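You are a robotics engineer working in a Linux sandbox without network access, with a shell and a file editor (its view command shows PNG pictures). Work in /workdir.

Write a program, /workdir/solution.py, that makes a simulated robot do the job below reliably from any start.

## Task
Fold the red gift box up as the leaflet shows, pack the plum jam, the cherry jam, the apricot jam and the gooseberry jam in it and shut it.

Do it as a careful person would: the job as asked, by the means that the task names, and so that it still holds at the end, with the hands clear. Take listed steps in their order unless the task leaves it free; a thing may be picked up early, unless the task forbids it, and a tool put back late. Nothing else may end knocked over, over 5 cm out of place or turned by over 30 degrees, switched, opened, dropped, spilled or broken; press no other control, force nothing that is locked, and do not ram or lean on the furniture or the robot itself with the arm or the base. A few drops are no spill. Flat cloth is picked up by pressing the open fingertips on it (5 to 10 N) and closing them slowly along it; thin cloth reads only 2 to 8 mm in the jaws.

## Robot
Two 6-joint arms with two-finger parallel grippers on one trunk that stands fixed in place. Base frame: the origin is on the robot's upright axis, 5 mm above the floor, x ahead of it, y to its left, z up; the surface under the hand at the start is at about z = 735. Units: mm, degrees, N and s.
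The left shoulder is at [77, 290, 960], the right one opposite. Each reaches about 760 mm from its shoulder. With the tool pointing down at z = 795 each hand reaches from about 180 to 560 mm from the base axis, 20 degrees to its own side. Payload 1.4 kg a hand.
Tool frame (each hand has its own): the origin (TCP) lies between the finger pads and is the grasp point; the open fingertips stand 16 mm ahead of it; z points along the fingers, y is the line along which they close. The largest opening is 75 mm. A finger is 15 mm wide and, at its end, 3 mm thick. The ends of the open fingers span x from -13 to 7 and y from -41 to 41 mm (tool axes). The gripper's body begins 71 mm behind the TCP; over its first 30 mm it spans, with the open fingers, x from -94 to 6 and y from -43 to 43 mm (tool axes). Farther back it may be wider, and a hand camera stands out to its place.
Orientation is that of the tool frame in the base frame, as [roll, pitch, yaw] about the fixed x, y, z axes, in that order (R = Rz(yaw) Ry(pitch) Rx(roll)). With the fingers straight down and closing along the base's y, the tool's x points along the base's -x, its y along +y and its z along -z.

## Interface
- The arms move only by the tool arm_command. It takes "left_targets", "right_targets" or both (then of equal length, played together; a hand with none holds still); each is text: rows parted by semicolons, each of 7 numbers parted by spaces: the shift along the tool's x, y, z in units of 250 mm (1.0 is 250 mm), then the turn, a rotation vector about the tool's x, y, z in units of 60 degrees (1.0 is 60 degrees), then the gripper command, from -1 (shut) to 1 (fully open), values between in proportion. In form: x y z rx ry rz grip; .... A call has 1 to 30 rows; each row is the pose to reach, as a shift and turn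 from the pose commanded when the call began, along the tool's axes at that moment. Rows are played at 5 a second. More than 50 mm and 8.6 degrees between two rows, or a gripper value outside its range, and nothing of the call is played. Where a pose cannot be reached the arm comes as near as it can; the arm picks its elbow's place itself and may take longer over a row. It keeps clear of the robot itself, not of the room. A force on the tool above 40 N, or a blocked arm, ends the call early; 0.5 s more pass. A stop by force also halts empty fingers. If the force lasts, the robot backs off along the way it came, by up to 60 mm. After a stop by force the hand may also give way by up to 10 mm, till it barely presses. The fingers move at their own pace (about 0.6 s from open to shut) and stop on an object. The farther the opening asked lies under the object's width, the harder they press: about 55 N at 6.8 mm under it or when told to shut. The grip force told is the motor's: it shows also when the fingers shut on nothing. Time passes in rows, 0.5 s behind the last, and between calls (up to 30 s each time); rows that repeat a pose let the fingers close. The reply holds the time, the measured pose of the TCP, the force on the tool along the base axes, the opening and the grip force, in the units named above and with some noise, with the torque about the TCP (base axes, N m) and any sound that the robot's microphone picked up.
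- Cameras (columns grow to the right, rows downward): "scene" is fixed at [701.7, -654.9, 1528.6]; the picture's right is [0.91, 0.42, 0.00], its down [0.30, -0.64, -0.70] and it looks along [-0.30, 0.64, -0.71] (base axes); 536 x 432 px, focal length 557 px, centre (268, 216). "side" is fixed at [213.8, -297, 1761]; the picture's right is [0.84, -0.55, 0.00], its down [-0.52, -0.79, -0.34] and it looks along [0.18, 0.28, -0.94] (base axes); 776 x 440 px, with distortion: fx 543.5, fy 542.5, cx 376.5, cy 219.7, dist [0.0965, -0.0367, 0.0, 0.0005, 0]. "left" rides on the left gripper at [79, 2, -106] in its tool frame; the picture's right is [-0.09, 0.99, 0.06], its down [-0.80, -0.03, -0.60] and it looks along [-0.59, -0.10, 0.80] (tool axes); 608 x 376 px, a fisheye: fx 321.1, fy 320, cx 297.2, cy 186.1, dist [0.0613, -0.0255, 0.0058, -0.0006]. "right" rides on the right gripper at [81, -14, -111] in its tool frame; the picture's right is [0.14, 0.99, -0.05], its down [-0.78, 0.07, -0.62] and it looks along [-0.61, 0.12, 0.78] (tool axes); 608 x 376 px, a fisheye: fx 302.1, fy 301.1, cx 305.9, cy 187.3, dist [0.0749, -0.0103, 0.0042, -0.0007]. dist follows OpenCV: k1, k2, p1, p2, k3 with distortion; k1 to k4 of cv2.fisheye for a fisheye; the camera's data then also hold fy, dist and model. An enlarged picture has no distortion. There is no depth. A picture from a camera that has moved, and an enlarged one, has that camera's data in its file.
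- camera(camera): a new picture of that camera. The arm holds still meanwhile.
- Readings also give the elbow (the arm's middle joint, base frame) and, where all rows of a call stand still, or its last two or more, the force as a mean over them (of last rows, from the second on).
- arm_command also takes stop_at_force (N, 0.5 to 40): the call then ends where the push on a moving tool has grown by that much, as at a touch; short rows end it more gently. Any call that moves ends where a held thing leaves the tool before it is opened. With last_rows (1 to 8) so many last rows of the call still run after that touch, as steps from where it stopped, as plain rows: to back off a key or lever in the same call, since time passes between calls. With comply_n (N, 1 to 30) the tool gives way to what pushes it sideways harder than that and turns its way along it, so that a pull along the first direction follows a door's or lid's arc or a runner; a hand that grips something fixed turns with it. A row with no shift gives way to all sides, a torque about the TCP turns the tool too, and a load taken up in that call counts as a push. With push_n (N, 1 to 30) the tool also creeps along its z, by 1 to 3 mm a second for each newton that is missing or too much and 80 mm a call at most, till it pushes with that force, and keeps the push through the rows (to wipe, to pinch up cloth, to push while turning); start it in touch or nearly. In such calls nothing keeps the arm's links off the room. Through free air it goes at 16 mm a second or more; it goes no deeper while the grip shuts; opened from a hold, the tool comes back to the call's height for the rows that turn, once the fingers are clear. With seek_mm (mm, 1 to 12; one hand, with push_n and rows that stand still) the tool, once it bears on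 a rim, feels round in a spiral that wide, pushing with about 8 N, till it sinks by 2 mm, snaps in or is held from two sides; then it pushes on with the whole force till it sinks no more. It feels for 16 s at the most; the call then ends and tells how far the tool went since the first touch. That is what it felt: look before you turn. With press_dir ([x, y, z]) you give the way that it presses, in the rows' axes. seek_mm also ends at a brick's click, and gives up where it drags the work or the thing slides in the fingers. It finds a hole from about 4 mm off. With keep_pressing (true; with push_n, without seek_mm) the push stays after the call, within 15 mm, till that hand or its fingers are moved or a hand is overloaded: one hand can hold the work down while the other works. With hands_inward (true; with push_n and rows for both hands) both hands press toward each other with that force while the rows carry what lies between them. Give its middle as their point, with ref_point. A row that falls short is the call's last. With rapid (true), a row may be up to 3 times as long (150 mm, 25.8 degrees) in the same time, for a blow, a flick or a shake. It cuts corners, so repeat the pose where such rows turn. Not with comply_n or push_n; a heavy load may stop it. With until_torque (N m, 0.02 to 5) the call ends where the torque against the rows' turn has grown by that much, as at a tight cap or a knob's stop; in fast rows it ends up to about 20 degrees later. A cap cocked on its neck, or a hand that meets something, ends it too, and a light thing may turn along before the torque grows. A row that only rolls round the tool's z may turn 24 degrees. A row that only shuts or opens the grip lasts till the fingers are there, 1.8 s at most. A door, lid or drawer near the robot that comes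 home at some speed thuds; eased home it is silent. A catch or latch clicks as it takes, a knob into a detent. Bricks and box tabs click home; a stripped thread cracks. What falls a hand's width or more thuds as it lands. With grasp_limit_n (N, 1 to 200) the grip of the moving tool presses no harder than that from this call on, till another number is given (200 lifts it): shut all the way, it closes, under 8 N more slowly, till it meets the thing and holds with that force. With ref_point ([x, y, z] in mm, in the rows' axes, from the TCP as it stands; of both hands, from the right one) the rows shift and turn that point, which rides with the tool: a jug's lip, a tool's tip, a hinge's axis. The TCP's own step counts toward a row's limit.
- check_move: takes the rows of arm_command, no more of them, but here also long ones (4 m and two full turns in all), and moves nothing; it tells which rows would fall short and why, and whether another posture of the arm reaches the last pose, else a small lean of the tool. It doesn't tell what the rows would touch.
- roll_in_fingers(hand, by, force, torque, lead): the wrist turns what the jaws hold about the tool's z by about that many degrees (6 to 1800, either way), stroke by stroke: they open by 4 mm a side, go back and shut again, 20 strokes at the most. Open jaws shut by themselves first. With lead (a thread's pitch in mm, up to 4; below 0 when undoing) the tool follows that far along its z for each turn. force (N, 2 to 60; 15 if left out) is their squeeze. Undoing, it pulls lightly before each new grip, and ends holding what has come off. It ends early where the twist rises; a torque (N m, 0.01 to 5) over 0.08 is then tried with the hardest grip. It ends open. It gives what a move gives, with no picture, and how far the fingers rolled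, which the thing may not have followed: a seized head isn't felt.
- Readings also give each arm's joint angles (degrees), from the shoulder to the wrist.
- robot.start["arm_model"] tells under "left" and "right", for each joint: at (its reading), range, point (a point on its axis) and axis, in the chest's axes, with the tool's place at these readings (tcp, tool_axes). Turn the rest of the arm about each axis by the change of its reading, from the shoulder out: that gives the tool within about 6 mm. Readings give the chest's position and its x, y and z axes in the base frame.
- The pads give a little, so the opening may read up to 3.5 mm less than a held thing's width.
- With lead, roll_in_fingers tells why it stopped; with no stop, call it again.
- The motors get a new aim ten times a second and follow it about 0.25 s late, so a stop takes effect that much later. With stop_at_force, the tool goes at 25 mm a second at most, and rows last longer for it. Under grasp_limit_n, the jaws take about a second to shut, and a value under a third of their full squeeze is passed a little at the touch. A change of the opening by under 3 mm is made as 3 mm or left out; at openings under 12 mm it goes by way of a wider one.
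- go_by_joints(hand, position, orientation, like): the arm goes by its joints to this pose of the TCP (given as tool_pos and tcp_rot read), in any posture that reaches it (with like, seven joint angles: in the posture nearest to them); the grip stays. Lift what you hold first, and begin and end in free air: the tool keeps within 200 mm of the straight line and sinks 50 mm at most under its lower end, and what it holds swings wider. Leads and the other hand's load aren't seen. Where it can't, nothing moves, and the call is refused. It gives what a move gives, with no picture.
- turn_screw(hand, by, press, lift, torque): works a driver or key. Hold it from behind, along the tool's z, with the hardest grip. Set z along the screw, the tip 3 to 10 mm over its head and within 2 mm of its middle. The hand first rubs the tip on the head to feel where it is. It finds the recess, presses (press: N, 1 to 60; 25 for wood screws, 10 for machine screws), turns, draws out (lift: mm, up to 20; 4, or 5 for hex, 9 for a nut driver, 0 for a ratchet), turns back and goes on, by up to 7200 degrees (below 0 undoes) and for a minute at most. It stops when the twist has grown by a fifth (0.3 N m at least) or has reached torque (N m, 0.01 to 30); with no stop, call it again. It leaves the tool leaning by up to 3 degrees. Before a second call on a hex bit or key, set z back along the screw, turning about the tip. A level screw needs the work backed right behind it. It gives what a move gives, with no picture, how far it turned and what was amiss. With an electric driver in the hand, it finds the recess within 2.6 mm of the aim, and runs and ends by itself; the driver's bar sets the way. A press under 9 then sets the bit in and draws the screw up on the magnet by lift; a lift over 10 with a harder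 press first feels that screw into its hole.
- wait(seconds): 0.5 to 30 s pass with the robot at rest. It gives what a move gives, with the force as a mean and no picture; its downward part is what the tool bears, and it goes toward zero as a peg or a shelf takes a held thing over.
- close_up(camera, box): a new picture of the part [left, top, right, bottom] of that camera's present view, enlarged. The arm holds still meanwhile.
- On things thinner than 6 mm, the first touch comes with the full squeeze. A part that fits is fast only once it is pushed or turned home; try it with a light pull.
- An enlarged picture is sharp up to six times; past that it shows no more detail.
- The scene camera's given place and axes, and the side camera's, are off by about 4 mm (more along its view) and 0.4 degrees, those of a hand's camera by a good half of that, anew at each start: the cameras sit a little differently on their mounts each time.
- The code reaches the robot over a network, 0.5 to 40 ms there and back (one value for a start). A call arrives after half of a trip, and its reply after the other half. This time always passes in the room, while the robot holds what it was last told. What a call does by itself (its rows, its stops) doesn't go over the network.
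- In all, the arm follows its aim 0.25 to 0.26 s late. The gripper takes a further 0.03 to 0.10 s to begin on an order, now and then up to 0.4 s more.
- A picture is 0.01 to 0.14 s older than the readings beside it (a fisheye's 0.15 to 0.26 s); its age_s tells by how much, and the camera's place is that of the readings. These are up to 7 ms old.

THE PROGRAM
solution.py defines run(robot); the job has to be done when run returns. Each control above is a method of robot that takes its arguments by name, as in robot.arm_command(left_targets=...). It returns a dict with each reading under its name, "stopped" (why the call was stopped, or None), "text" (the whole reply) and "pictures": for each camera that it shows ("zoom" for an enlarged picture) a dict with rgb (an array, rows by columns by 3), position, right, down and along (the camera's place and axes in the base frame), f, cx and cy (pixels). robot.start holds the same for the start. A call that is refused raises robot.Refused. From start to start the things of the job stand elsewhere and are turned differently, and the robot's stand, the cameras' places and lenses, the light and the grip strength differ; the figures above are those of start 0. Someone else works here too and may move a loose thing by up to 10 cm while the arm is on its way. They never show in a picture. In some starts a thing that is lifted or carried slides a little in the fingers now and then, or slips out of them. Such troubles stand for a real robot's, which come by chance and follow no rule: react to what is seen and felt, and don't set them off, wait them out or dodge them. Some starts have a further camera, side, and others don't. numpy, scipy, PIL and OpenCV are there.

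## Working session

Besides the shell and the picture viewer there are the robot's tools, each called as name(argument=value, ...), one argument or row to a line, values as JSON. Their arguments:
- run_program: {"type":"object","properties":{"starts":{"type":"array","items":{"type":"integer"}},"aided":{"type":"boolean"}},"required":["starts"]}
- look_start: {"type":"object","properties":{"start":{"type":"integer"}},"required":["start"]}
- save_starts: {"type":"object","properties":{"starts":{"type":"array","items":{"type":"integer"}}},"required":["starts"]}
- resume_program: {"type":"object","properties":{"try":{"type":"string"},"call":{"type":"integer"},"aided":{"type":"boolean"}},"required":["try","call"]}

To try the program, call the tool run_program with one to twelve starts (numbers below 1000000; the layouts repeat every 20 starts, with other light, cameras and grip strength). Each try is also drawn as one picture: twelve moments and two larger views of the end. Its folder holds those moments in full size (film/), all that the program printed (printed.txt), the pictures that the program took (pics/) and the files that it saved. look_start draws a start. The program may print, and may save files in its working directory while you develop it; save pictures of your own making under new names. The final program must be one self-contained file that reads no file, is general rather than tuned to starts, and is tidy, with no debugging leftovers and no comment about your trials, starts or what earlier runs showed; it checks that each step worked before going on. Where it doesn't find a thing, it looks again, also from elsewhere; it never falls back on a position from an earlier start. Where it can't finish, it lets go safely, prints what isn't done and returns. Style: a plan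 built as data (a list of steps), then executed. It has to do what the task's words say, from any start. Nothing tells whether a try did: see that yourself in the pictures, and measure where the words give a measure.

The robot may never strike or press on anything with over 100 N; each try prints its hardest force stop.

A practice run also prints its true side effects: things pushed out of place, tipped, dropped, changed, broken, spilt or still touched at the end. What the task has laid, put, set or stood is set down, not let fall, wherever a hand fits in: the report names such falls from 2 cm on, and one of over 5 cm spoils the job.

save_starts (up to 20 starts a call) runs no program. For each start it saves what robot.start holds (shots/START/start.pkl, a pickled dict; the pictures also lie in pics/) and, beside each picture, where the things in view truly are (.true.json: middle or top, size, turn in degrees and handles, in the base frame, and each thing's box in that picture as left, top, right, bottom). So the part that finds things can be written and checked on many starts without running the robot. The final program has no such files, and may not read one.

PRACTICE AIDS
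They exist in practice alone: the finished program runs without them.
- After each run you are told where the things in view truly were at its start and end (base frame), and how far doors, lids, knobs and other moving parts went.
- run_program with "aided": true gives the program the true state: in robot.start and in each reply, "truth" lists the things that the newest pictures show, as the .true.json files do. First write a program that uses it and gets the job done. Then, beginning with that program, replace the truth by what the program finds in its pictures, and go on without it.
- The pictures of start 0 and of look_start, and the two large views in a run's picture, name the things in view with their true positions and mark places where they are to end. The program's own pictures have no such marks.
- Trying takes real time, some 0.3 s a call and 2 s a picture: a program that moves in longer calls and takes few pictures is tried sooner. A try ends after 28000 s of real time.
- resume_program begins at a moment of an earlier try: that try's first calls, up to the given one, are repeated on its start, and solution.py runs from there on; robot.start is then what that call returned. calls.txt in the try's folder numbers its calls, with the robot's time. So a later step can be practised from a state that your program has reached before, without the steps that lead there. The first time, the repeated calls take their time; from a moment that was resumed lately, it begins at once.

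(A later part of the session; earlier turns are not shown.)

```bash
cd /workdir && cat mk.sh && cat src/g_pack.py && cat src/y_plan.py
```

```text
if [ -z "$1" ]; then cat src/*.py | grep -v "self.trace(" > solution.py; else cat src/[a-y]_*.py dev/harness.py dev/$1.py > solution.py; fi
python3 -m py_compile solution.py
# ---------------------------------------------------------------- packing

SLOTS = [(-31, -29), (33, -29), (-35, 25), (35, 25)]
LIFT = 75.0
TILTS = (15, 25, 33, 40, 47, 52, 57)


def straddle(box, outer, inner, finger, push=0, press=0):
    """One fingertip at each point; the outer (1) or the inner one (-1) pushes to the front and presses down."""
    front, x = box.axes[:, 1], -box.axes[:, 0]
    sign = np.sign((outer - inner) @ front)
    y = sign * unit(outer - inner)
    aim = Aim((outer + inner) / 2, np.column_stack([x, y, np.cross(x, y)]), norm(outer - inner))
    return aim.by(finger * sign).but(force=push * front - press * Z)


def shutting_aims(box):
    """The right hand rears the back wall and bows the lid; the left one tucks the flap in and lowers the lid."""
    def lid(angle, reach, off=2):
        return box.bent({"back": 90, "lid": angle}).on("lid", [0, -127.8 - reach, -off])

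    def flap(angle, bend):
        return box.bent({"back": 90, "lid": angle, "flap": bend}).on("flap", [0, -300, -2])

    rear = [straddle(box, box.at(0, -79, z), lid(angle, reach), 1, push)
            for z, angle, reach, push in ((28, 30, 54, 4), (36, 45, 60, 5), (40, 58, 64, 4))]
    rear = [rear[0].shifted(box.axes @ shift) for shift in ([0, -135, 40], [0, -115, 0], [0, -50, 0])] + rear
    bow = [straddle(box, box.at(0, v, 40), lid(angle, 66), -1, 1, 2.5) for v, angle in ((-81, 59), (-79, 62))]
    tuck = [straddle(box, flap(62, bend), lid(62, 118, off), 1, -push)
            for bend, off, push in ((box.angles["flap"] - 20, 14, 0), (70, 8, 1), (95, 5, 3), (122, 2, 5))]
    tuck = [tuck[0].shifted(box.axes @ shift) for shift in ([0, 40, 25], [0, 0, 15])] + tuck
    free = straddle(box, box.at(0, 88, 72), lid(78, 118), -1, 0, 2)
    lower = [straddle(box, flap(78, 118), lid(78, 118), 1, -5, 2), free, free.but(point=lid(90, 118), force=-Z)]
    return rear, bow, tuck, lower


class Packer(Folder):
    """The robot, filling the box and shutting it."""

    def grip(self, hand, tilt, centre, gap, yaws):
        """The way to hold a jar at `centre` with the fingers at a tilt, and its room; its style is the yaw."""
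        bearing = self.bearing(hand, centre)
        centre = centre + 9 * Z * (tilt > 50)  # keeps the hand's camera off the table
        tools = ((yaw, pointing(yaw, tilt, yaw)) for yaw in sorted(yaws, key=lambda yaw: abs(wrap(yaw - bearing))))
        ways = (Way(hand, [Aim(centre + tool @ TIP + share * LIFT * Z, tool, gap) for share in (1, 0.5, 0)], style=yaw)
                for yaw, tool in tools)
        return self.choose(ways, spare=PANELS, ample=2 * AMPLE)

    def free_slots(self, box, *_):
        """For each slot, the nearest spot in the box that is clear of the packed jars; the least shifted first."""
        width, height = self.jar_size
        spots = np.array([spot for spot in itertools.product(range(-55, 56, 2), range(-41, 38, 2))
                          if all(norm(points.mean(0)[:2] - spot) > width + 10 for points in self.cargo.values())])
        shifts = cdist(SLOTS, spots.reshape(-1, 2))
        return [box.at(*spots[row.argmin()], HALF_CARD + height / 2)
                for row in sorted(filter(len, shifts), key=lambda row: row.min() // 15)]

    def free_spots(self, box, centre, hand, radius=450, air=50):
        """Spots on the table, about `radius` from a hand's arm, with some air round them; near ones first."""
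        (width, height), grid = self.jar_size, TABLE[np.all(TABLE % 30 == 0, 1)]
        spots = grid[(abs(norm(grid - self.arms[hand].foot[:2]) - radius) < 40)
                     & (grid[:, 0] > self.table_edge + 120) & (abs(grid[:, 1]) < 310)]
        free = cdist(spots, self.obstacles(PANELS)[:, :2]).min(1)
        order = np.argsort(norm(spots - centre[:2]) / 8 - np.minimum(free, air))
        return [np.r_[spots[k], box.place[2] - HALF_CARD + height / 2] for k in order[:4] if free[k] > width / 2 + 18]

    def carries(self, jar, hand):
        """The tilt and the yaws to take a jar with, the tilt to set it down with, and where; the best first."""
        tilt, heading = jar[3:5]
        if not tilt:
            yaws = self.bearing(hand, jar[:3]) + np.arange(-30, 31, 15)
            return ([(tilt, yaws, tilt, self.free_slots) for tilt in TILTS[:3]]
                    + [(tilt, yaws, min(tilt, 52), self.free_spots) for tilt in TILTS])
        anywhere = partial(self.free_spots, radius=380, air=130)
        return ([(before, [heading + about], after, goals) for goals in (self.free_slots, anywhere)
                 for before, about, after in ((47, 180, -30), (40, 180, -33), (-30, 0, 47))]
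                + [(tilt, heading + np.arange(0, 360, 90), tilt, anywhere) for tilt in TILTS])

    def carrying_way(self, box, jar):
        """The way to carry a jar into the box, and its room.

        One that is too far away is first brought nearer; one that has fallen over is stood up,
        or laid down with its lid toward the arm.
        """
        most, best = 0, None
        for choices in zip(*(self.carries(jar, hand) for hand in HANDS)):
            for hand, (before, yaws, after, goals) in zip(HANDS, choices):
                room, pick = self.grip(hand, before, jar[:3], OPEN, yaws)
                if best and best.style != (goals == self.free_slots, before == after) and most > 3:
                    return most - 1, best
                for goal in goals(box, jar[:3], hand) if room > most else ():
                    bearing = self.bearing(hand, goal)
                    turns = bearing + np.arange(-120, 121, 15)
                    if jar[3] and before == after:
                        turns = turns[np.argsort(cosd(jar[4] + turns - pick.style - bearing))[:6]]
                    there, place = self.grip(hand, after, goal, self.jar_size[0] + 10, turns)
                    if min(room, there) > most:
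                        most = min(room, there)
                        best = pick._replace(back=place.aims, style=(goals == self.free_slots, before == after))
                    if most > AMPLE + 2:
                        return most - 1, best
        return most - 1, best

    def pack(self, name):
        """Carry a jar into the box, or to where it is easier to take; if it can't be set down there, put it back."""
        if self.berth:  # the folding is over, and the fingers have to go between the jars
            self.berth = 0
            self.find_jars()
        if name not in self.jars:
            raise Trouble(f"the {name} jam isn't in sight")
        self.things.pop(name, None)
        hand, (above, _, pick), (over, _, place), *_ = self.arrange(lambda box: self.carrying_way(box, self.jars[name]))
        self.travel(hand, above, grasp_limit_n=200)
        pick = pick.shifted(self.spot_jar(hand, name) - self.jars[name][:3])
        self.move(hand, pick.shifted(35 * Z), pick, stride=10)
        self.settle(hand)
        self.move(hand, pick, jaws=0, rest=4)
        if not self.jar_size.min() - 8 < self.gap(hand) < self.jar_size.max() + 6:
            raise Trouble(f"the {name} jam isn't between the fingers")
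        self.carrying = hand
        try:
            self.move(hand, pick.shifted(LIFT * Z).but(gap=place.gap), jaws=0)
            self.set_down(hand, place)
            self.jars[name][:3] = place.tcp
        finally:
            if self.carrying:
                self.set_down(hand, pick, insist=True)

    def set_down(self, hand, place, insist=False):
        self.travel(hand, place.shifted(LIFT * Z), insist, jaws=0)
        self.move(hand, place.shifted(40 * Z), jaws=0)
        self.settle(hand, jaws=0)
        self.move(hand, place.shifted(15 * Z), jaws=0, stride=6)
        blocked = self.where(hand).tcp[2] > place.tcp[2] + 27 and not insist
        if not blocked:
            self.move(hand, place.but(force=-2 * Z), jaws=0, stride=4, rest=2)
            self.trace("down", hand)
            self.carrying = None
            self.move(hand, place, rest=2)
        self.move(hand, place.shifted(LIFT * Z), jaws=0 if blocked else None)
        if blocked:
            raise Trouble("something is in the jar's way")

    def shutting_way(self, box):
        rear, bow, tuck, lower = shutting_aims(box)
        room, way = self.choose([Way("right", rear + bow)], ridge_pins)
        return min(room, self.room("left", tuck + lower, bow[-1])), way

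    def shut(self):
        ridge = self.arrange(self.shutting_way).hold
        rear, bow, tuck, lower = shutting_aims(self.world.box)
        front = self.world.box.axes[:, 1]
        self.pin("left", ridge)
        self.travel("right", rear[0])
        self.follow("right", rear[1:] + bow[:1])
        self.move("left", ridge.shifted(3 * Z), ridge.backed(70))
        self.move("right", bow[1], stride=8)
        self.settle("right")
        self.move("left", *tuck[:2])
        self.follow("left", tuck[2:], stride=6)
        self.move("right", bow[1].by(-bow[1].finger).but(force=5 * front))
        self.follow("left", lower[:1], stride=6)
        self.move("right", bow[1].shifted(-5 * front))
        self.follow("left", lower[1:], stride=6)
        home = lower[-1]
        for press in (4, 8, 14, 22):
            if self.where("left", home.finger).point[2] > home.point[2]:
                self.move("left", home.but(force=-press * Z))
                self.trace(press, "left")
        self.move("right", bow[1].shifted(70 * Z - 15 * front))


# ---------------------------------------------------------------- the plan

# `act` and `look` take turns till `done` holds, `tries` times at most; the steps it `needs` must still hold.
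Step = namedtuple("Step", "title act look done tries needs", defaults=(3, ()))


def fold(title, act, hinge, least, *also, **options):
    return Step(title, act, [do("look", hinge, *also)], lambda job: job.world[hinge] > least, **options)


def pack(name):
    return Step(f"pack the {name} jam", do("pack", name), [do("look"), do("find_jars")], lambda job: name in job.cargo, 9)


BACK = fold("raise the back wall", do("raise_back"), "back", 30, "lid", "flap", tries=6)
WINGS = [fold(f"fold the {side} wing in", do("fold_wing", f"{side} wing"), f"{side} wing", 86, "back", "lid",
              tries=6, needs=[BACK]) for side in HANDS]
FLAP = fold("fold the flap in", do("fold_flap"), "flap", 38, "back", "lid", needs=[BACK])
PLAN = [
    Step("find the blank", do("survey"), [], lambda job: job.table_edge is not None),
    Step("find the jams", do("find_jars"), [], lambda job: len(job.jars) == len(JAMS)),
    *(fold(f"raise the {side} side", do("raise_side", f"{side} side"), f"{side} side", 80,
           f"{side} front ear", f"{side} back ear", tries=10) for side in HANDS),
    *(fold(f"fold the {side} {end} ear in", do("fold_ear", f"{side} {end} ear"), f"{side} {end} ear", 68, f"{side} side")
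      for end in ("front", "back") for side in HANDS),
    fold("raise the front wall", do("raise_front"), "front", 35, "top", "inner", tries=7),
    fold("roll the front wall over till it locks", do("lock_front"), "front", 80, "top", "inner", tries=8),
    *(fold(f"crease the {side} back ear", do("crease", f"{side} back ear"), f"{side} back ear", 91) for side in HANDS),
    BACK,
    *WINGS,
    FLAP,
    *map(pack, JAMS),
    fold("shut the lid", do("shut"), "lid", 82, "back", "flap", "left wing", "right wing",
         tries=4, needs=[BACK, *WINGS, FLAP]),
]


def carry_out(job, step):
    """Try a step till it is seen to be done; every try ends with the hands clear."""
    for _ in range(step.tries):
        if step.done(job) and not job.lost or not all(carry_out(job, need) for need in step.needs):
            break
        for part in (step.act, do("let_go"), *step.look):
            try:
                part(job)
            except Trouble as trouble:
                print(f"{step.title}: {trouble}")
    return step.done(job) and not job.lost


def run(robot):
    job = Packer(robot)
    for count, step in enumerate(PLAN):
        if not carry_out(job, step):
            print("Not done:", "; ".join(step.title for step in PLAN[count:]))
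            return
    print("The box is folded, packed and shut.")
```

```bash
cd /workdir && cat src/c_motion.py
```

```text
# ---------------------------------------------------------------- moving

def other(hand):
    return HANDS[hand == "left"]


class Trouble(Exception):
    """A step didn't go as planned."""


class NoRoom(Trouble):
    """An arm can't get where it is needed."""


class Aim(namedtuple("Aim", "point tool gap finger force", defaults=(0, 0, NONE))):
    """Where a fingertip (-1 or 1; 0 is between both) or the "heel" is to be, and how hard it pushes."""

    @property
    def offset(self):
        return HEEL if self.finger == "heel" else TIP + Y * self.finger * self.gap / 2

    @property
    def tcp(self):
        return self.point - self.tool @ self.offset

    def but(self, **changes):
        return self._replace(**changes)

    def by(self, finger):
        return self.but(finger=finger, point=self.tcp + self.tool @ self.but(finger=finger).offset)

    def shifted(self, shift):
        return self.but(point=self.point + shift, force=NONE)

    def carried(self, box, moved):
        return self.but(point=moved.at(*box.local(self.point)), tool=moved.axes @ box.axes.T @ self.tool)

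    def backed(self, distance):
        return self.shifted(-distance * self.tool[:, 2])

    def steps_to(self, end, stride):
        start = self.by(end.finger)
        spin = rotvec(end.tool @ start.tool.T)
        count = max(norm(end.point - start.point) / stride, norm(spin) / min(stride, 6),
                    norm(end.force - start.force) / 5, abs(end.gap - start.gap) / 15, 1)
        return [Aim(start.point + f * (end.point - start.point), turn(spin, f) @ start.tool,
                    start.gap + f * (end.gap - start.gap), end.finger, start.force + f * (end.force - start.force))
                for f in np.linspace(0, 1, int(np.ceil(count)) + 1)[1:]]


class Hand:
    """What one hand was last told."""

    def __init__(self, arm, start):
        self.told = arm.angles(start[arm.hand + "_joint angles"])
        frames = arm.forward(self.told)
        self.aim = Aim(frames.tcp + frames.tool @ TIP, frames.tool, OPEN)
        self.drift = np.zeros(6)
        self.known = False


class Rig:
    """The robot, moved in true coordinates with its errors, friction and softness made up for."""

    def __init__(self, robot):
        self.robot, self.reading = robot, dict(robot.start)
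        self.fixed = {name: picture for name, picture in robot.start["pictures"].items() if name not in HANDS}
        self.arms = {hand: Arm(hand, robot.start) for hand in HANDS}
        self.hands = {hand: Hand(self.arms[hand], robot.start) for hand in HANDS}
        self.world = World(self.arms)
        self.things = {}  # points on all that must not be touched, by name
        self.cargo = {}  # points on the packed jars, in the box frame
        self.carrying = None  # the hand that holds a jar
        self.clicks = 0

    def call(self, control, **arguments):
        reply = getattr(self.robot, control)(**arguments)
        self.reading.update(reply)
        self.clicks += reply["text"].count("click")
        return reply

    def wait(self, seconds):
        self.call("wait", seconds=seconds)

    def joints(self, hand):
        return self.arms[hand].angles(self.reading[hand + "_joint angles"])

    def gap(self, hand):
        return max(0.0, float(self.reading[hand + "_finger_gap"]))

    def where(self, hand, finger=0):
        frames = self.world.frames(hand, self.joints(hand))
        return Aim(frames.tcp + frames.tool @ TIP, frames.tool, self.gap(hand)).by(finger)

    def solve(self, hand, aim):
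        return self.world.joints_for(hand, aim.tcp, aim.tool)

    def mate_balls(self, hand, aim=None):
        mate = other(hand)
        q, gap = (self.joints(mate), self.gap(mate)) if aim is None else (self.solve(mate, aim), aim.gap)
        return arm_balls(self.arms[mate].forward(q), gap)

    def allowance(self, hand, q, gap, mate):
        """How far a posture is from being refused; a degree short of a joint's limit counts as 2 mm."""
        balls = arm_balls(self.arms[hand].forward(q), gap)
        return min(2 * self.arms[hand].slack(q) - 4, gap_to_shelf(balls) - 16,
                   gap_between(balls, mate) - 10, gap_between(balls, MAST), gap_between(balls[:22], balls[-5:]) - 3)

    def obstacles(self, panels):
        box = self.world.box
        cargo = [box.on("floor", points) for points in self.cargo.values() if "floor" in panels]
        return np.vstack([box.standing(panels), *self.things.values(), *cargo])

    def room_at(self, hand, q, gap, mate, obstacles):
        frames = self.world.frames(hand, q)
        balls = arm_balls(frames, gap)
        body = balls[2 * len(FINGER_BALLS):]
        return min(self.allowance(hand, q, gap, mate), gap_to_shelf(balls) - 6,
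                   gap_to_points(frames, gap, obstacles) + 3, np.min(body[:, 2] - body[:, 3]) - self.world.mean[2])

    def room(self, hand, aims, beside=None, spare=()):
        """The least room at some aims, with the other hand where it is or `beside`, and panels to `spare`."""
        least, mate, obstacles = np.inf, self.mate_balls(hand, beside), self.obstacles(spare)
        for aim in aims:
            q = self.solve(hand, aim)
            bend = min(q[2], self.arms[hand].inverse(aim.tcp, aim.tool)[2] + 2) + 60  # a stretched arm falls short
            least = min(least, 2 * bend, self.room_at(hand, q, aim.gap, mate, obstacles))
            if aim.force.any():
                least = min(least, bend - 12, self.allowance(hand, q + self.give(hand, q, aim), aim.gap, mate))
            if least < -15:
                break
        return least

    def give(self, hand, q, aim):
        """How far the joints have to be told beyond a posture for the hand to push as aimed."""
        return np.degrees(self.arms[hand].levers(q, aim.offset) @ aim.force / STIFFNESS)

    def lag(self, hand, q, aim):
        arm = self.arms[hand]
        return FRICTION_LAG + LOAD_LAG * abs(arm.levers(q, aim.offset) @ aim.force - arm.weight_torque(q))

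    def play(self, hand, postures, **options):
        """Run the arm through (joint angles, opening) pairs, a row each unless they lie too far apart."""
        arm, state = self.arms[hand], self.hands[hand]
        postures = [(np.clip(q, arm.low + 0.5, arm.high - 0.5), gap) for q, gap in postures]
        while postures:
            starts = [state.told] + [q for q, _ in postures]
            postures = [(step, gap) for start, (q, gap) in zip(starts, postures) for step in arm.rows(start, q)]
            origin, rows = arm.forward(state.told), []
            for q, gap in postures[:30]:
                frames = arm.forward(q)
                row = np.r_[(frames.tcp - origin.tcp) @ origin.tool / 250, rotvec(origin.tool.T @ frames.tool) / 60,
                            np.clip(2 * gap / OPEN - 1, -1, 1)]
                rows.append(" ".join(f"{value:.6f}" for value in row))
            try:
                reply = self.call("arm_command", **{hand + "_targets": "; ".join(rows)}, **options)
                stop = reply["stopped"] or "out of reach" * ("out of reach" in reply["text"])
            except self.robot.Refused as refusal:
                state.aim = self.where(hand)
                raise Trouble(f"a move was refused: {refusal}") from refusal
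            state.told, played = q, len(rows)
            if "left the tool" in stop and not self.carrying:  # only card that slid between the jaws
                self.regain(hand)
                self.regain(other(hand), self.hands[other(hand)].told)
                played = int(re.search(r"row (\d+)|$", stop)[1] or 1)
            elif stop:
                self.carrying = None if "left the tool" in stop else self.carrying
                for name, each in self.hands.items():
                    each.told, each.aim, each.known = self.joints(name), self.where(name), False
                raise Trouble(f"the {hand} arm stopped: {stop}")
            postures = postures[played:]

    def posture(self, hand, aim, before):
        """What to tell the joints for an aim, and where they should then be."""
        state, q = self.hands[hand], self.solve(hand, aim)
        state.drift = np.clip(state.drift + (q - before) / 0.15, -1, 1)
        return q + self.lag(hand, q, aim) * state.drift + self.give(hand, q, aim), q

    def move(self, hand, *aims, stride=15, rest=1, jaws=None, **options):
        """Go straight through the aims; `jaws` is an opening to ask for in place of theirs."""
        state, rows = self.hands[hand], []
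        q = self.solve(hand, state.aim)
        for aim in aims:
            for step in state.aim.steps_to(aim, stride):
                told, q = self.posture(hand, step, q)
                rows.append((told, step.gap if jaws is None else jaws))
            state.aim = aim
        self.play(hand, rows + rows[-1:] * rest, **options)

    def settle(self, hand, ways=np.eye(3), within=1.8, jaws=None):
        """Ease out what friction and swing have left of the last move, along the ways that matter."""
        state = self.hands[hand]
        for _ in range(4):
            now, goal = self.joints(hand), self.solve(hand, state.aim)
            if norm(np.atleast_2d(ways) @ (self.where(hand).tcp - state.aim.tcp)) < within:
                break
            off = abs(goal - now) > 0.4 * FRICTION_LAG
            state.drift = np.where(off, np.sign(goal - now), state.drift / 2)
            lag = self.lag(hand, goal, state.aim) * state.drift
            ramp = np.linspace(now + 0.8 * lag, np.where(off, goal + 1.15 * lag, now + lag), 3)
            self.play(hand, [(q, state.aim.gap if jaws is None else jaws) for q in ramp])

    def air(self, hand, postures, gap):
        """The least free air round the arm and what it carries in some postures."""
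        mate, obstacles = self.mate_balls(hand), self.obstacles(PANELS)
        frames = [self.world.frames(hand, q) for q in postures]
        tcps = np.array([each.tcp for each in frames])
        return min(min(self.room_at(hand, q, gap, mate, obstacles[:0]) for q in postures),
                   min(gap_to_points(each, gap, obstacles) for each in frames) - 8,
                   cdist(tcps, obstacles).min(initial=99) - (38 if self.carrying else 10),
                   tcps[:, 2].min() - self.world.mean[2] - 25)

    def travel(self, hand, aim, insist=False, **options):
        """Go through free air to an aim, by a detour if the direct way is blocked."""
        state = self.hands[hand]
        if not state.known:
            self.regain(hand)
        start, end, gap = self.solve(hand, state.aim), self.solve(hand, aim), max(aim.gap, state.aim.gap)
        lifts = [np.array([side, *lift, 0, 0, 0]) for side in (0, -15 * self.arms[hand].signs[0])
                 for lift in ((-8, 2), (-16, 4), (-12, -10), (-28, 7), (-22, -20), (-38, -15))]
        ways = [[start, end]] + [[start, start + lift, end + lift, end] for lift in lifts]
        ways += [[start, start + lift, self.solve(hand, self.parked(hand)), end + lift, end] for lift in lifts[:2]]
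        wanted, rated = min(6, self.air(hand, [start, end], gap)), []
        for way in ways:
            steps = [np.linspace(a, b, int(abs(a - b).max() / 4) + 3) for a, b in zip(way, way[1:])]
            rated.append((self.air(hand, np.vstack(steps)[1:-1], gap), way))
            if rated[-1][0] >= wanted:
                break
        air, way = max(rated, key=first)
        if air < wanted - 12 and not insist:
            raise NoRoom(f"no free way for the {hand} arm")
        jaws = options.pop("jaws", aim.gap)
        state.aim = aim
        told, _ = self.posture(hand, aim, way[-2])
        self.play(hand, [(q, jaws) for q in way[1:-1] + [told] * 2], **options)

    def regain(self, hand, then=None):
        """A stop leaves the commanded pose unknown; give one outright, and go on to a posture."""
        state, arm = self.hands[hand], self.arms[hand]
        state.told, state.known = self.joints(hand), False
        q = np.clip(state.told, arm.low + 3, arm.high - 3)
        frames = arm.forward(q)
        angles = Rotation.from_matrix(frames.tool).as_euler("xyz", degrees=True)
        with suppress(self.robot.Refused):
            self.call("go_by_joints", hand=hand, position=frames.tcp.tolist(), orientation=angles.tolist())
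            state.told, state.known = q, True
        if then is not None:
            self.play(hand, [(step, state.aim.gap) for step in np.linspace(state.told, then, 5)[1:]])

    def parked(self, hand):
        side = self.arms[hand].signs[0]
        return Aim(np.array([300, 440 * side, 950.0]), pointing(25 * side, 10, 25 * side))

    def park(self, *hands):
        for hand in hands:
            if norm(self.hands[hand].aim.point - self.parked(hand).point) > 1 or not self.hands[hand].known:
                self.travel(hand, self.parked(hand).but(gap=self.hands[hand].aim.gap), insist=True)

    def bearing(self, hand, point):
        reach = point - self.arms[hand].foot
        return atan2d(reach[1], reach[0])

    def snap(self, source, around=None):
        """A new view; of a fixed camera, the part that holds the given points."""
        if around is None:
            picture = self.call("camera", camera=source)["pictures"][source]
        else:
            camera = Camera(self.fixed[source])
            pixels = camera.project(around)
            half = np.max(np.ptp(pixels, axis=0) / camera.size) * camera.size / 2 + 28
            middle = np.clip((pixels.min(0) + pixels.max(0)) / 2, 20, camera.size - 20)
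            part = np.clip([middle - half, middle + half], 0, camera.size).ravel()
            picture = self.call("close_up", camera=source, box=[int(edge) for edge in part])["pictures"]["zoom"]
        return View(source, picture, {hand: self.joints(hand) for hand in HANDS}, {hand: self.gap(hand) for hand in HANDS})

    def peer(self, hand, target, yaw, tilt, toward, height, ahead=25):
        """Take a hand camera's picture of a target; the angles count from the arm's own bearing."""
        bearing = self.bearing(hand, target)
        for lean, share in itertools.product((0, 10, 20, 30, 40), (1, 0.7, 0.3)):
            tool = (turn([sind(bearing), -cosd(bearing), 0], lean)
                    @ pointing(bearing + share * yaw, tilt, bearing + share * toward))
            aim = Aim(target - tool @ [-ahead, 0, height], tool, OPEN)
            if self.room(hand, [aim]) > 5 and cdist([aim.point], self.obstacles(PANELS)).min(initial=99) > 70:
                self.travel(hand, aim)
                self.wait(1)
                return self.snap(hand)
        raise NoRoom(f"the {hand} camera can't be brought into view")
```

```bash
cd /workdir && cat src/d_watch.py; blk(){ awk "/^== $2 /,/^cpu/" runs/$1/log.txt | cut -c1-${3:-700}; }; blk 081_start517 17 600
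```

```text
# ---------------------------------------------------------------- looking

JAMS = ("plum", "cherry", "apricot", "gooseberry")
JAM_TINTS = np.array([0.27, 0.52, 0.54, 0.38]) * np.exp(1j * np.radians([-22, 1, 29, 66]))
TABLE = np.array(list(itertools.product(range(180, 721, 5), range(-450, 401, 5))), float)


class Watcher(Rig):
    """The robot, keeping track of the box and the jars."""

    # Offset along the blank, yaw, tilt, way of the tilt and height of the views that gauge an arm.
    GAUGE_VIEWS = [(0, 0, 15, 0, 230), (0, 80, 25, 70, 190), (40, 35, 40, 0, 170),
                   (30, 60, 25, -60, 200), (0, -80, 25, -70, 190), (-40, -60, 25, 60, 200)]
    # Yaw and tilt of the views of the box; each hand leans toward its own end of it.
    GLANCES = {"left": [(-90, 20), (0, 25)], "right": [(0, 12)]}

    def __init__(self, robot):
        super().__init__(robot)
        self.table_edge = None
        self.lost = False  # whether the last look failed to make the box out
        self.jars, self.jar_size = {}, np.array([43.0, 41.0])  # those that aren't packed yet
        self.tints = JAM_TINTS
        self.berth = 9  # the room that is left round them
        self.missed = NONE  # where a hand's camera last missed one; if it is found there again, it is there

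    def rate_jars(self, views, jars, slack):
        """How well the views bear out jars that rest on the table or on something thin."""
        foot = jars[:, 2] - np.where(jars[:, 3] > 0, jars[:, 5], jars[:, 6]) / 2 - self.world.mean[2]
        gold = tint_of(views, partial(on_jars, LID_PATCHES, jars))
        return (support(views, partial(on_jars, JAR_EDGES, jars), slack) - ((foot - 2) / 16) ** 4
                - np.sum((jars[:, 5:] - self.jar_size) ** 2, 1) / 1500 - np.maximum(0.15 - gold.imag, 0))

    def seek_jars(self, views, spots):
        """What looks like jars at some spots of the table, with its rating, the best first."""
        width, height = self.jar_size
        cells = np.c_[spots, np.tile([self.world.mean[2] + height / 2, 0, 0, width, height], (len(spots), 1))]
        cells = cells[in_batches(lambda some: tint_of(views, partial(on_jars, LID_PATCHES, some), abs), cells) > 0.1]
        rate, found = partial(self.rate_jars, views), []
        for poses in ([(-1, 0, 0), (6, 0, 0)], [((width - height) / 2, 90, heading) for heading in range(0, 360, 30)]):
            jars = cells + np.pad(poses, ((0, 0), (2, 2)))[:, None]
            ratings = np.array([in_batches(rate, each, 3) for each in jars])
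            cells = cells[np.argsort(ratings.max(0))[-1500:]]
            for _ in range(min(8, len(cells))):
                guess = jars.reshape(-1, 7)[ratings.argmax()]
                ratings[norm((jars - guess)[..., :2]) < 15] = -1
                found.append(climb(rate, guess, [2.5, 2.5, 2.5, 0, guess[3] / 8, 1.2, 1.2]))
        kept = []
        for rating, jar in sorted(found, key=first, reverse=True):
            if all(norm((jar - better)[:3]) > 32 for _, better in kept):
                kept.append((rating, jar))
        return kept

    def name_jars(self, views, spots):
        """The jams that are seen at some spots, told apart by their tints and by where they ought to be."""
        seen = self.seek_jars(views, spots)
        if not seen:
            return {}
        ratings, jars = map(np.array, zip(*seen))
        places = [self.world.box.at(*self.cargo[name].mean(0)) if name in self.cargo else self.jars.get(name, NONE)[:3]
                  for name in JAMS]
        merit = (ratings[:, None] - abs([jam_tint(views, jar) for jar in jars] - self.tints) / 2
                 + 0.06 * (cdist(jars[:, :3], places) < 20))
        pairs = zip(*linear_sum_assignment(-np.maximum(merit, 0.2)))
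        return {JAMS[k]: jars[i] for i, k in pairs if merit[i, k] > 0.21}

    def overview(self, targets):
        """Views of some places on the table, by the fixed cameras and by both hands."""
        targets = np.c_[targets, np.full(len(targets), self.world.mean[2] + 30)]
        views = [self.snap(source, np.vstack([targets - [90, 90, 0], targets + [90, 90, 0]])) for source in self.fixed]
        for hand in HANDS:
            for target in targets:
                with suppress(Trouble):
                    views.append(self.peer(hand, target, 0, 0, 0, 230, 90))
            self.park(hand)
        for view in views:
            self.world.prepare(view, targets)
        return views

    def find_jars(self):
        """Look for the jams where they last were and in the box, and failing that all over the table."""
        box = self.world.box
        places = np.array([jar[:2] for jar in self.jars.values()] + [box.place[:2]])
        apart = places[~np.triu(cdist(places, places) < 110, 1).any(1)]
        near = (apart, TABLE[cdist(TABLE, places).min(1) < 120])
        wide = ([(560, 150), (560, -50), (560, -250), (380, -200), (380, 100)], TABLE)
        for targets, spots in [near, wide] if "board" in self.things else [wide]:
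            views = self.overview(targets)
            for view in views:
                view.hide(box)
            self.note_jars(self.name_jars(views, spots))
            if len(self.jars) + len(self.cargo) == len(JAMS):
                break
        else:
            raise Trouble("not all of the jams are in sight")
        if "board" not in self.things:
            self.jar_size = np.mean([jar[5:] for jar in self.jars.values()], 0)
            self.tints = np.hstack([jam_tint(views, self.jars[name]) for name in JAMS])
            self.find_board(views)

    def find_board(self, views):
        places = np.array([jar[:2] for jar in self.jars.values()])
        boards = np.array([(*middle + [cosd(yaw) * along, sind(yaw) * along], self.world.mean[2] + 6, yaw, 322, 65)
                           for place in places for middle in place + [[-8, 0], [-4, 0], [0, 0], [4, 0], [8, 0]]
                           for yaw in np.arange(40, 140, 1.5) for along in range(-140, 141, 10)])

        def rate(guesses, slack):
            return support(views, partial(board_outline, guesses), slack) - norm(guesses[:, 4:] - [322, 65]) / 500

        _, board = climb(rate, boards[in_batches(rate, boards, 3).argmax()], [3, 5, 0, 1, 6, 2])
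        self.things["board"] = np.vstack(board_outline(board * [[1] * 6, [1] * 5 + [0]])[0])

    def note_jars(self, seen):
        """Enter jars as things to keep off, or as the box's cargo; packed ones may be out of sight."""
        box, self.jars = self.world.box, {}
        drum = np.array([[cosd(a), sind(a), z] for a in range(0, 360, 30) for z in (0, 1)])
        size = self.jar_size[[0, 0, 1]] / 2
        for name, jar in seen.items():
            if all(abs(box.local(jar[:3])) < [78, 60, 36]):
                self.cargo[name] = box.local(jar[:3]) + drum * size
                self.things.pop(name, None)
            elif name not in self.cargo:
                self.jars[name], self.things[name] = jar, jar[:3] + drum * (size + self.berth)

    def spot_jar(self, hand, name):
        """Tell from just above a jar where exactly it is, unless the box hides it from there."""
        self.wait(0.6)
        view, jar = self.snap(hand), self.jars[name]
        self.world.prepare(view, jar[None, :3])
        view.hide(self.world.box)
        rate = partial(self.rate_jars, [view])
        grid = jar + [(x, y, 0, 0, 0, 0, 0) for x, y in itertools.product(range(-27, 28, 3), repeat=2)]
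        rating, seen = climb(rate, grid[rate(grid, 2).argmax()], [2, 2, 0, 0, jar[3] / 20, 0, 0])
        shown = view.shows(on_jars(JAR_EDGES, jar[None], view.camera.place)[0]).mean() > 0.5
        if rating < 0.22 and shown and norm(jar[:3] - self.missed) > 6:
            self.missed = jar[:3]
            raise Trouble(f"the {name} jam isn't where it was")
        return (jar if rating < 0.17 else seen)[:3]

    def views_of_box(self, margin=0):
        box = self.world.box
        cloud = box.cloud()
        low, high = box.local(cloud).min(0), box.local(cloud).max(0)
        around = np.vstack([cloud - [margin, margin, 0], cloud + [margin, margin, 40]])
        views = [self.snap(source, around) for source in self.fixed]
        for hand, glances in self.GLANCES.items():
            for yaw, tilt in glances:
                target = box.at(0, high[1] - 110 if yaw else (low[1] + high[1]) / 2, 0.3 * high[2])
                bearing = self.bearing(hand, target) - box.yaw
                with suppress(NoRoom):
                    views.append(self.peer(hand, target, yaw - bearing, tilt, -90 * self.arms[hand].signs[0] - bearing, 270, 60))
            self.park(hand)
        for view in views:
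            self.world.prepare(view, around if margin else cloud)
        return views

    def look(self, *names):
        """See where the box is, after the given hinges were bent; if it isn't found so, search more widely."""
        world, self.lost = self.world, True
        known = world.mean.copy()
        for margin in (0, 120):
            views, box = self.views_of_box(margin), world.box
            for reach, hinges in ((0, names), (130, names), (0, HINGES), (130, HINGES))[not names:]:
                if reach:
                    world.locate(views, box.place, reach, box.yaw + np.arange(-40, 41, 4))
                if world.track(views, hinges) > 0.65:
                    self.lost = False
                    return
                world.mean = known.copy()
        raise Trouble("the box can't be made out")

    def find_blank(self):
        """Find the flat blank roughly by the fixed cameras, or failing that by the hands' too."""
        table = np.array(list(itertools.product(range(150, 560, 10), range(-450, 350, 10), [self.world.mean[2]])))
        for targets in ((), [(360, 100), (360, -200)]):
            views = self.overview(targets) if targets else [self.snap(source) for source in self.fixed]
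            for view in views:
                self.world.prepare(view, table)
            if self.world.locate(views, table.mean(0), 300, range(-180, 180, 5)) > 0.3:
                return
        raise Trouble("the blank isn't in sight")

    def survey(self):
        """Gauge the cameras and both arms on the outline of the flat blank."""
        world = self.world = World(self.arms)
        self.park(*HANDS)
        self.find_blank()
        prior = world.mean.copy(), world.cov.copy()
        views = [self.snap(source, world.box.cloud()) for source in self.fixed]
        for view in views:
            world.prepare(view, world.box.cloud())
        world.fit(views)
        for hand in HANDS:
            box = world.box
            middle = min((20, -90), key=lambda v: norm(box.at(0, v, 0) - self.arms[hand].foot))
            for along, *angles in self.GAUGE_VIEWS:
                with suppress(Trouble):
                    views.append(self.peer(hand, box.at(0, middle + along, 0), *angles))
                    world.prepare(views[-1], world.box.cloud())
                    world.fit(views[-1:], reaches=(25, 16, 10, 6, 3, 2))
            self.park(hand)
        start = world.mean.copy()
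        world.mean, world.cov = prior
        if world.fit(views, reaches=(6, 4, 3, 2, 1.5), start=start) < 0.85:
            raise Trouble("the pictures of the blank don't agree")
        self.table_edge = world.box.cloud()[:, 0].min() - 8


== 17 pack the cherry jam
spot right [ 4.1  1.9 -1.3]   ~ heard: thud
pack the cherry jam: the right arm stopped: stopped in row 16 (right hand): the held thing left the tool; the commanded pose is now the measured one

look box=338,24,-12 RBE=94 s 0.90 p1.4/0.1 RBE+4 
jars 7 p[3, 0, 0] g[0, 0, -1] a[1, -1, 0] c[1, -3, 0]L
cpu 8 [ck 1139 17]
```

```bash
cd /workdir && cat dev/harness.py dev/x7.py; grep -h "left the tool" runs/*/log.txt | grep -v "^ *\[" | cut -c1-200 | tail -30; grep -l "left the tool" runs/*/log.txt
```

```text
# ---- dev harness
import pickle,time,os
np.set_printoptions(suppress=True,precision=1,linewidth=200)
TN={'front':'front wall','top':'wall top','inner':'inner wall','back':'back wall','lid':'lid','flap':'lid flap','left wing':'left lid wing','right wing':'right lid wing'}
AB={n:(''.join(w[0] for w in n.split()).upper() if ' ' in n else n) for n in HINGES}
class Spy:
    def __init__(s,robot,n=0):
        s.r=robot; s.start=robot.start; s.Refused=robot.Refused; s.n=n; s.T={}; s.note(robot.start); s.k=0
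    def note(s,r):
        now={t['name']:t for t in r.get('truth',[])}; s.T.update(now)
        if 'red gift box lid' in now and 'red gift box back wall' not in now and 'red gift box' in s.T:
            _,v,z=s.box().local(np.array(now['red gift box lid']['pivot'])); s.T['red gift box back wall']={'now':atan2d(z,-76.6-v)}
    def __getattr__(s,k):
        f=getattr(s.r,k)
        def g(**kw):
            s.n+=1; r=f(**kw); s.note(r)
            if 'out of reach' in r['text']: print([l for l in r['text'].split('\n') if 'reach' in l][0][-110:])
            for l in r['text'].split('\n'):
                if 'sound' in l or 'click' in l or 'thud' in l: print('  ~',l[:80])
            return r
        return g
    def box(s):
        b=s.T['red gift box']
        return Box(b['centre'],wrap(b['yaw']-180),{n:s.T.get('red gift box '+TN.get(n,n),{'now':0})['now'] for n in HINGES})
def plain(o):
    if isinstance(o,Aim): return ('Aim',tuple(o))
    if isinstance(o,dict): return {k:plain(v) for k,v in o.items()}
    return o
def unplain(o):
    if isinstance(o,tuple) and len(o)==2 and isinstance(o[0],str) and o[0]=='Aim': return Aim(*o[1])
    if isinstance(o,dict): return {k:unplain(v) for k,v in o.items()}
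    return o
def checkpoint(g,name):
    d={k:v for k,v in g.__dict__.items() if k not in('robot','arms','hands','world','views','last')}
    d['reading']={k:v for k,v in d['reading'].items() if k not in('pictures','truth')}
    pickle.dump(dict(n=g.robot.n,g=plain(d),hands={h:plain(v.__dict__) for h,v in g.hands.items()},mean=g.world.mean,cov=g.world.cov,T=g.robot.T),open(f'ck{g.robot.n}.pkl','wb')); print(f'[ck {g.robot.n} {name}]')
def restore(cls,robot,path):
    if not path: return cls(Spy(robot))
    d=pickle.load(open('/workdir/runs/%s/ck%d.pkl'%path,'rb')); g=cls(Spy(robot,d['n'])); d['g'].pop('obstacles',0); g.__dict__.update(unplain(d['g'])); g.robot.T={**d['T'],**g.robot.T}
    for h in HANDS: g.hands[h].__dict__.update(unplain(d['hands'][h]))
    g.world.mean,g.world.cov=d['mean'].copy(),d['cov']; return g
def show(g,tag,h=None,end='\n'):
    s=g.robot
    if not s.T: return
    b=s.box(); old=s.__dict__.get('old',{}); tl=s.T['red gift box']['tilt']
    new={'box':'%d,%d,%d'%(b.place[0],b.place[1],b.yaw)+(' tilt%d'%tl if tl else ''),**{AB[n]:'%d'%round(v) for n,v in b.angles.items()}}; s.old=new
    t=' '.join(f'{k}={v}' for k,v in new.items() if old.get(k,'0')!=v)
    if h: a=g.where(h,g.hands[h].aim.finger); t+=' %s(%d,%d,%d g%d)'%(h[0],*b.local(a.point).round(),round(a.gap))
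    print(tag,t,end=end)
def cheat(g,names=HINGES,pose=True):
    b=g.robot.box(); w=g.world
    if pose:
        for i,v in((0,b.place[0]),(1,b.place[1]),(3,b.yaw)): w.forget(i,v+g.__dict__.get('bias',np.zeros(4))[i],1)
    for n in names: w.forget(w.slot[n],b.angles[n],.5)
def shoot(g,src,around=None):
    v=g.snap(src,around); cv2.imwrite('s%02d.png'%g.robot.k,v.picture['rgb'][...,::-1]); g.robot.k+=1
def dumpviews(vs,name,**kw):
    pickle.dump(dict(views=[(v.source,v.picture,v.joints,v.gaps) for v in vs],**kw),open(name+'.pkl','wb'))
class Base(Packer):
    verbose=True
    def trace(s,tag,h=None):
        if s.verbose: show(s,'%s:'%(round(tag) if not isinstance(tag,str) else tag),h,end='|')
    def dump(s,views,kind,**kw):
        if views: dumpviews(views,'%s%04d'%(kind,s.robot.n),mean=s.world.mean.copy(),cov=s.world.cov.copy(),T=s.robot.T,bias=s.__dict__.get('bias',np.zeros(4)),things=s.things,cargo=s.cargo,jars=s.jars,jar_size=s.jar_size,**kw)
    def real(s): return hasattr(s.robot.r,'camera')
    def survey(s):
        super().survey()
        if s.robot.T: b=s.robot.box(); s.bias=s.world.mean[:4]-np.r_[b.place,b.yaw]; print('bias',s.bias); show(s,'')
    def name_jars(s,views,spots):
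        s.dump(views,'jars',spots=spots); r=super().name_jars(views,spots); T=s.robot.T
        print('jars',len(views),*['%s%s%s'%(n[0],(j[:3]-(s.bias[:3]+T[n+' jam']['centre'] if T else 0)).round().astype(int).tolist(),'L'*int(j[3]>0)+'!'*int(bool(T) and abs(j[3]-T[n+' jam']['tilt'])>20)) for n,j in r.items()]); return r
    def find_board(s,views):
        super().find_board(views); t=s.robot.T.get('jam board')
        if t: P=(s.things['board']-t['centre'])@turn(Z,t['yaw']); print('board',P.min(0)[:2],P.max(0)[:2],t['size'])
    def snap(s,*a):
        v=s.last=super().snap(*a); return v
    def spot_jar(s,h,n):
        try: p=super().spot_jar(h,n)
        finally: s.dump([s.last],'spot',jar=n)
        if s.robot.T: print('spot',h,p-s.bias[:3]-s.robot.T[n+' jam']['centre'],end=' ')
        return p
class J(Base):
    """Looks for real; with the truth at hand, tells the error and rescues a bad look."""
    def views_of_box(s,margin=0):
        vs=s.views=super().views_of_box(margin); return vs
    def look(s,*names):
        w=s.world; before=w.mean.copy(),w.cov.copy(); shares=[]; tr=w.track
        w.track=lambda *a:(shares.append(tr(*a)),shares[-1])[1]
        try: super().look(*names)
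        finally:
            del w.track; b=w.box; got=w.mean.copy(); show(s,'\nlook',end=' '); print('s',*['%.2f'%v for v in shares],end=' ')
            if s.robot.T:
                cheat(s); t=w.box; e={n:b.angles[n]-t.angles[n] for n in HINGES}; e['inner']+=e.pop('top'); p=norm((b.pose-t.pose)[:2])
                print('p%.1f/%.1f'%(p,b.yaw-t.yaw),*['%s%+d'%(AB[n],v) for n,v in e.items() if abs(v)>3.5],end=' ')
            else: print(b.pose.round(),*['%s=%d'%(AB[n],b.angles[n]) for n in names],end=' ')
            s.dump(s.views,'look',names=names,before=before,got=got)
            if s.robot.T and t.angles['lid']<85 and(p>8 or max(map(abs,e.values()))>25): print('RESCUE',end=' '); s.lost=False
            else: w.mean=got
            print()
def steps(g,a=0,b=99):
    for k,step in list(enumerate(PLAN))[a:b]:
        t=time.process_time(); print('\n==',k,step.title); ok=carry_out(g,step); print('cpu %.0f'%(time.process_time()-t),end=' '); checkpoint(g,k)
        if not ok: print('FAILED',k,step.title); return False
    return True
import sys,traceback,contextlib
def logged(f):
    t0=time.time()
    with open('log.txt','w') as o, contextlib.redirect_stdout(o):
        try: r=f()
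        except Exception: r=traceback.format_exc()[-500:]; print(traceback.format_exc())
    print(r,time.strftime('%T'),'%.0fs'%(time.time()-t0), [l for l in open('log.txt') if 'FAILED' in l])
def pick_ck(robot,*cks):
    """The checkpoint whose time matches this resumed moment."""
    if robot.start['t']<1: return None
    return min(cks,key=lambda c:abs(pickle.load(open('/workdir/runs/%s/ck%d.pkl'%c,'rb'))['g']['reading']['t']-robot.start['t']))
def run(robot):
    g=restore(J,robot,None); logged(lambda: steps(g))
pack the cherry jam: the left arm stopped: stopped in row 7 (left hand): the held thing left the tool; the commanded pose is now the measured one
pack the apricot jam: the right arm stopped: stopped in row 6 (right hand): the held thing left the tool; the commanded pose is now the measured one
pack the gooseberry jam: the right arm stopped: stopped in row 10 (right hand): the held thing left the tool; the commanded pose is now the measured one
spot right [ 7.2  2.9 -3. ] pack the cherry jam: the right arm stopped: stopped in row 7 (right hand): the held thing left the tool; the commanded pose is now the measured one
spot right [ 4.9  4.2 -1. ] pack the plum jam: the right arm stopped: stopped in row 6 (right hand): the held thing left the tool; the commanded pose is now the measured one
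spot right [ 4.5  1.4 -0.4] pack the plum jam: the right arm stopped: stopped in row 5 (right hand): the held thing left the tool; the commanded pose is now the measured one
spot right [ 6.1  2.  -2.8] pack the cherry jam: the right arm stopped: stopped in row 6 (right hand): the held thing left the tool; the commanded pose is now the measured one
pack the cherry jam: the right arm stopped: stopped in row 16 (right hand): the held thing left the tool; the commanded pose is now the measured one
runs/070_start2/log.txt
runs/071_start15/log.txt
runs/080_start23/log.txt
runs/080_start33/log.txt
runs/081_start506/log.txt
runs/081_start517/log.txt
```

```bash
cd /workdir && ls runs/081_start517 | grep -v pkl | head -20; grep -n "ck " runs/081_start517/log.txt | tail -8 | cut -c1-80; cat dev/an69.py; sed -n 1095,1125p runs/081_start517/calls.txt | cut -c1-260
```

```text
calls.txt
film
film.png
log.txt
pics
printed.txt
solution.py
125:== 17 pack the cherry jam
127:pack the cherry jam: the right arm stopped: stopped in row 16 (right hand): 
131:cpu 8 [ck 1139 17]
133:== 18 pack the apricot jam
137:cpu 6 [ck 1183 18]
139:== 19 pack the gooseberry jam
143:cpu 5 [ck 1226 19]
150:cpu 5 [ck 1290 20]
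import glob,pickle,sys,numpy as np,re
for r in sys.argv[1:]:
  last={}; out=[]
  for f in sorted(glob.glob(f'runs/{r}/[ljs]*.pkl'),key=lambda f:f[-8:]):
    T=pickle.load(open(f,'rb'))['T']
    for n,t in T.items():
        if 'red gift' in n: continue
        p=np.r_[t['centre'],t.get('tilt',0)]
        if n in last and np.abs(p-last[n]).max()>4 and np.linalg.norm((p[:3]-T['red gift box']['centre'])[:2])>90: out.append('%s %s %s>%s'%(f[-12:-4],n[:5],last[n].astype(int).tolist(),p.astype(int).tolist()))
        if n not in last or np.abs(p-last[n]).max()>4: last[n]=p
  print(r,*out,sep='\n  ')
  if out: print('  ',*re.findall(r'\[ck (\d+ \d+)\]',open(f'runs/{r}/log.txt').read()),sep='|')
1095 1949.5 s camera
1096 1952.2 s arm_command
1097 1953.3 s arm_command
1098 1954.5 s arm_command
1099 1956.0 s arm_command
1100 1957.8 s arm_command
1101 1962.1 s arm_command
1102 1962.9 s go_by_joints
1103 1964.4 s arm_command
1104 1970.3 s arm_command
1105 1971.0 s go_by_joints
1106 1972.2 s arm_command
1107 1973.1 s arm_command
1108 1973.2 s close_up
1109 1973.2 s close_up
1110 1976.4 s arm_command
1111 1977.9 s wait
1112 1978.0 s camera
1113 1980.0 s arm_command
1114 1981.5 s wait
1115 1981.5 s camera
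1116 1984.1 s arm_command
1117 1986.9 s arm_command
1118 1988.4 s wait
1119 1988.4 s camera
1120 1991.4 s arm_command
1121 1992.0 s close_up
1122 1992.1 s close_up
1123 1996.4 s arm_command
1124 1997.9 s wait
1125 1998.0 s camera
```

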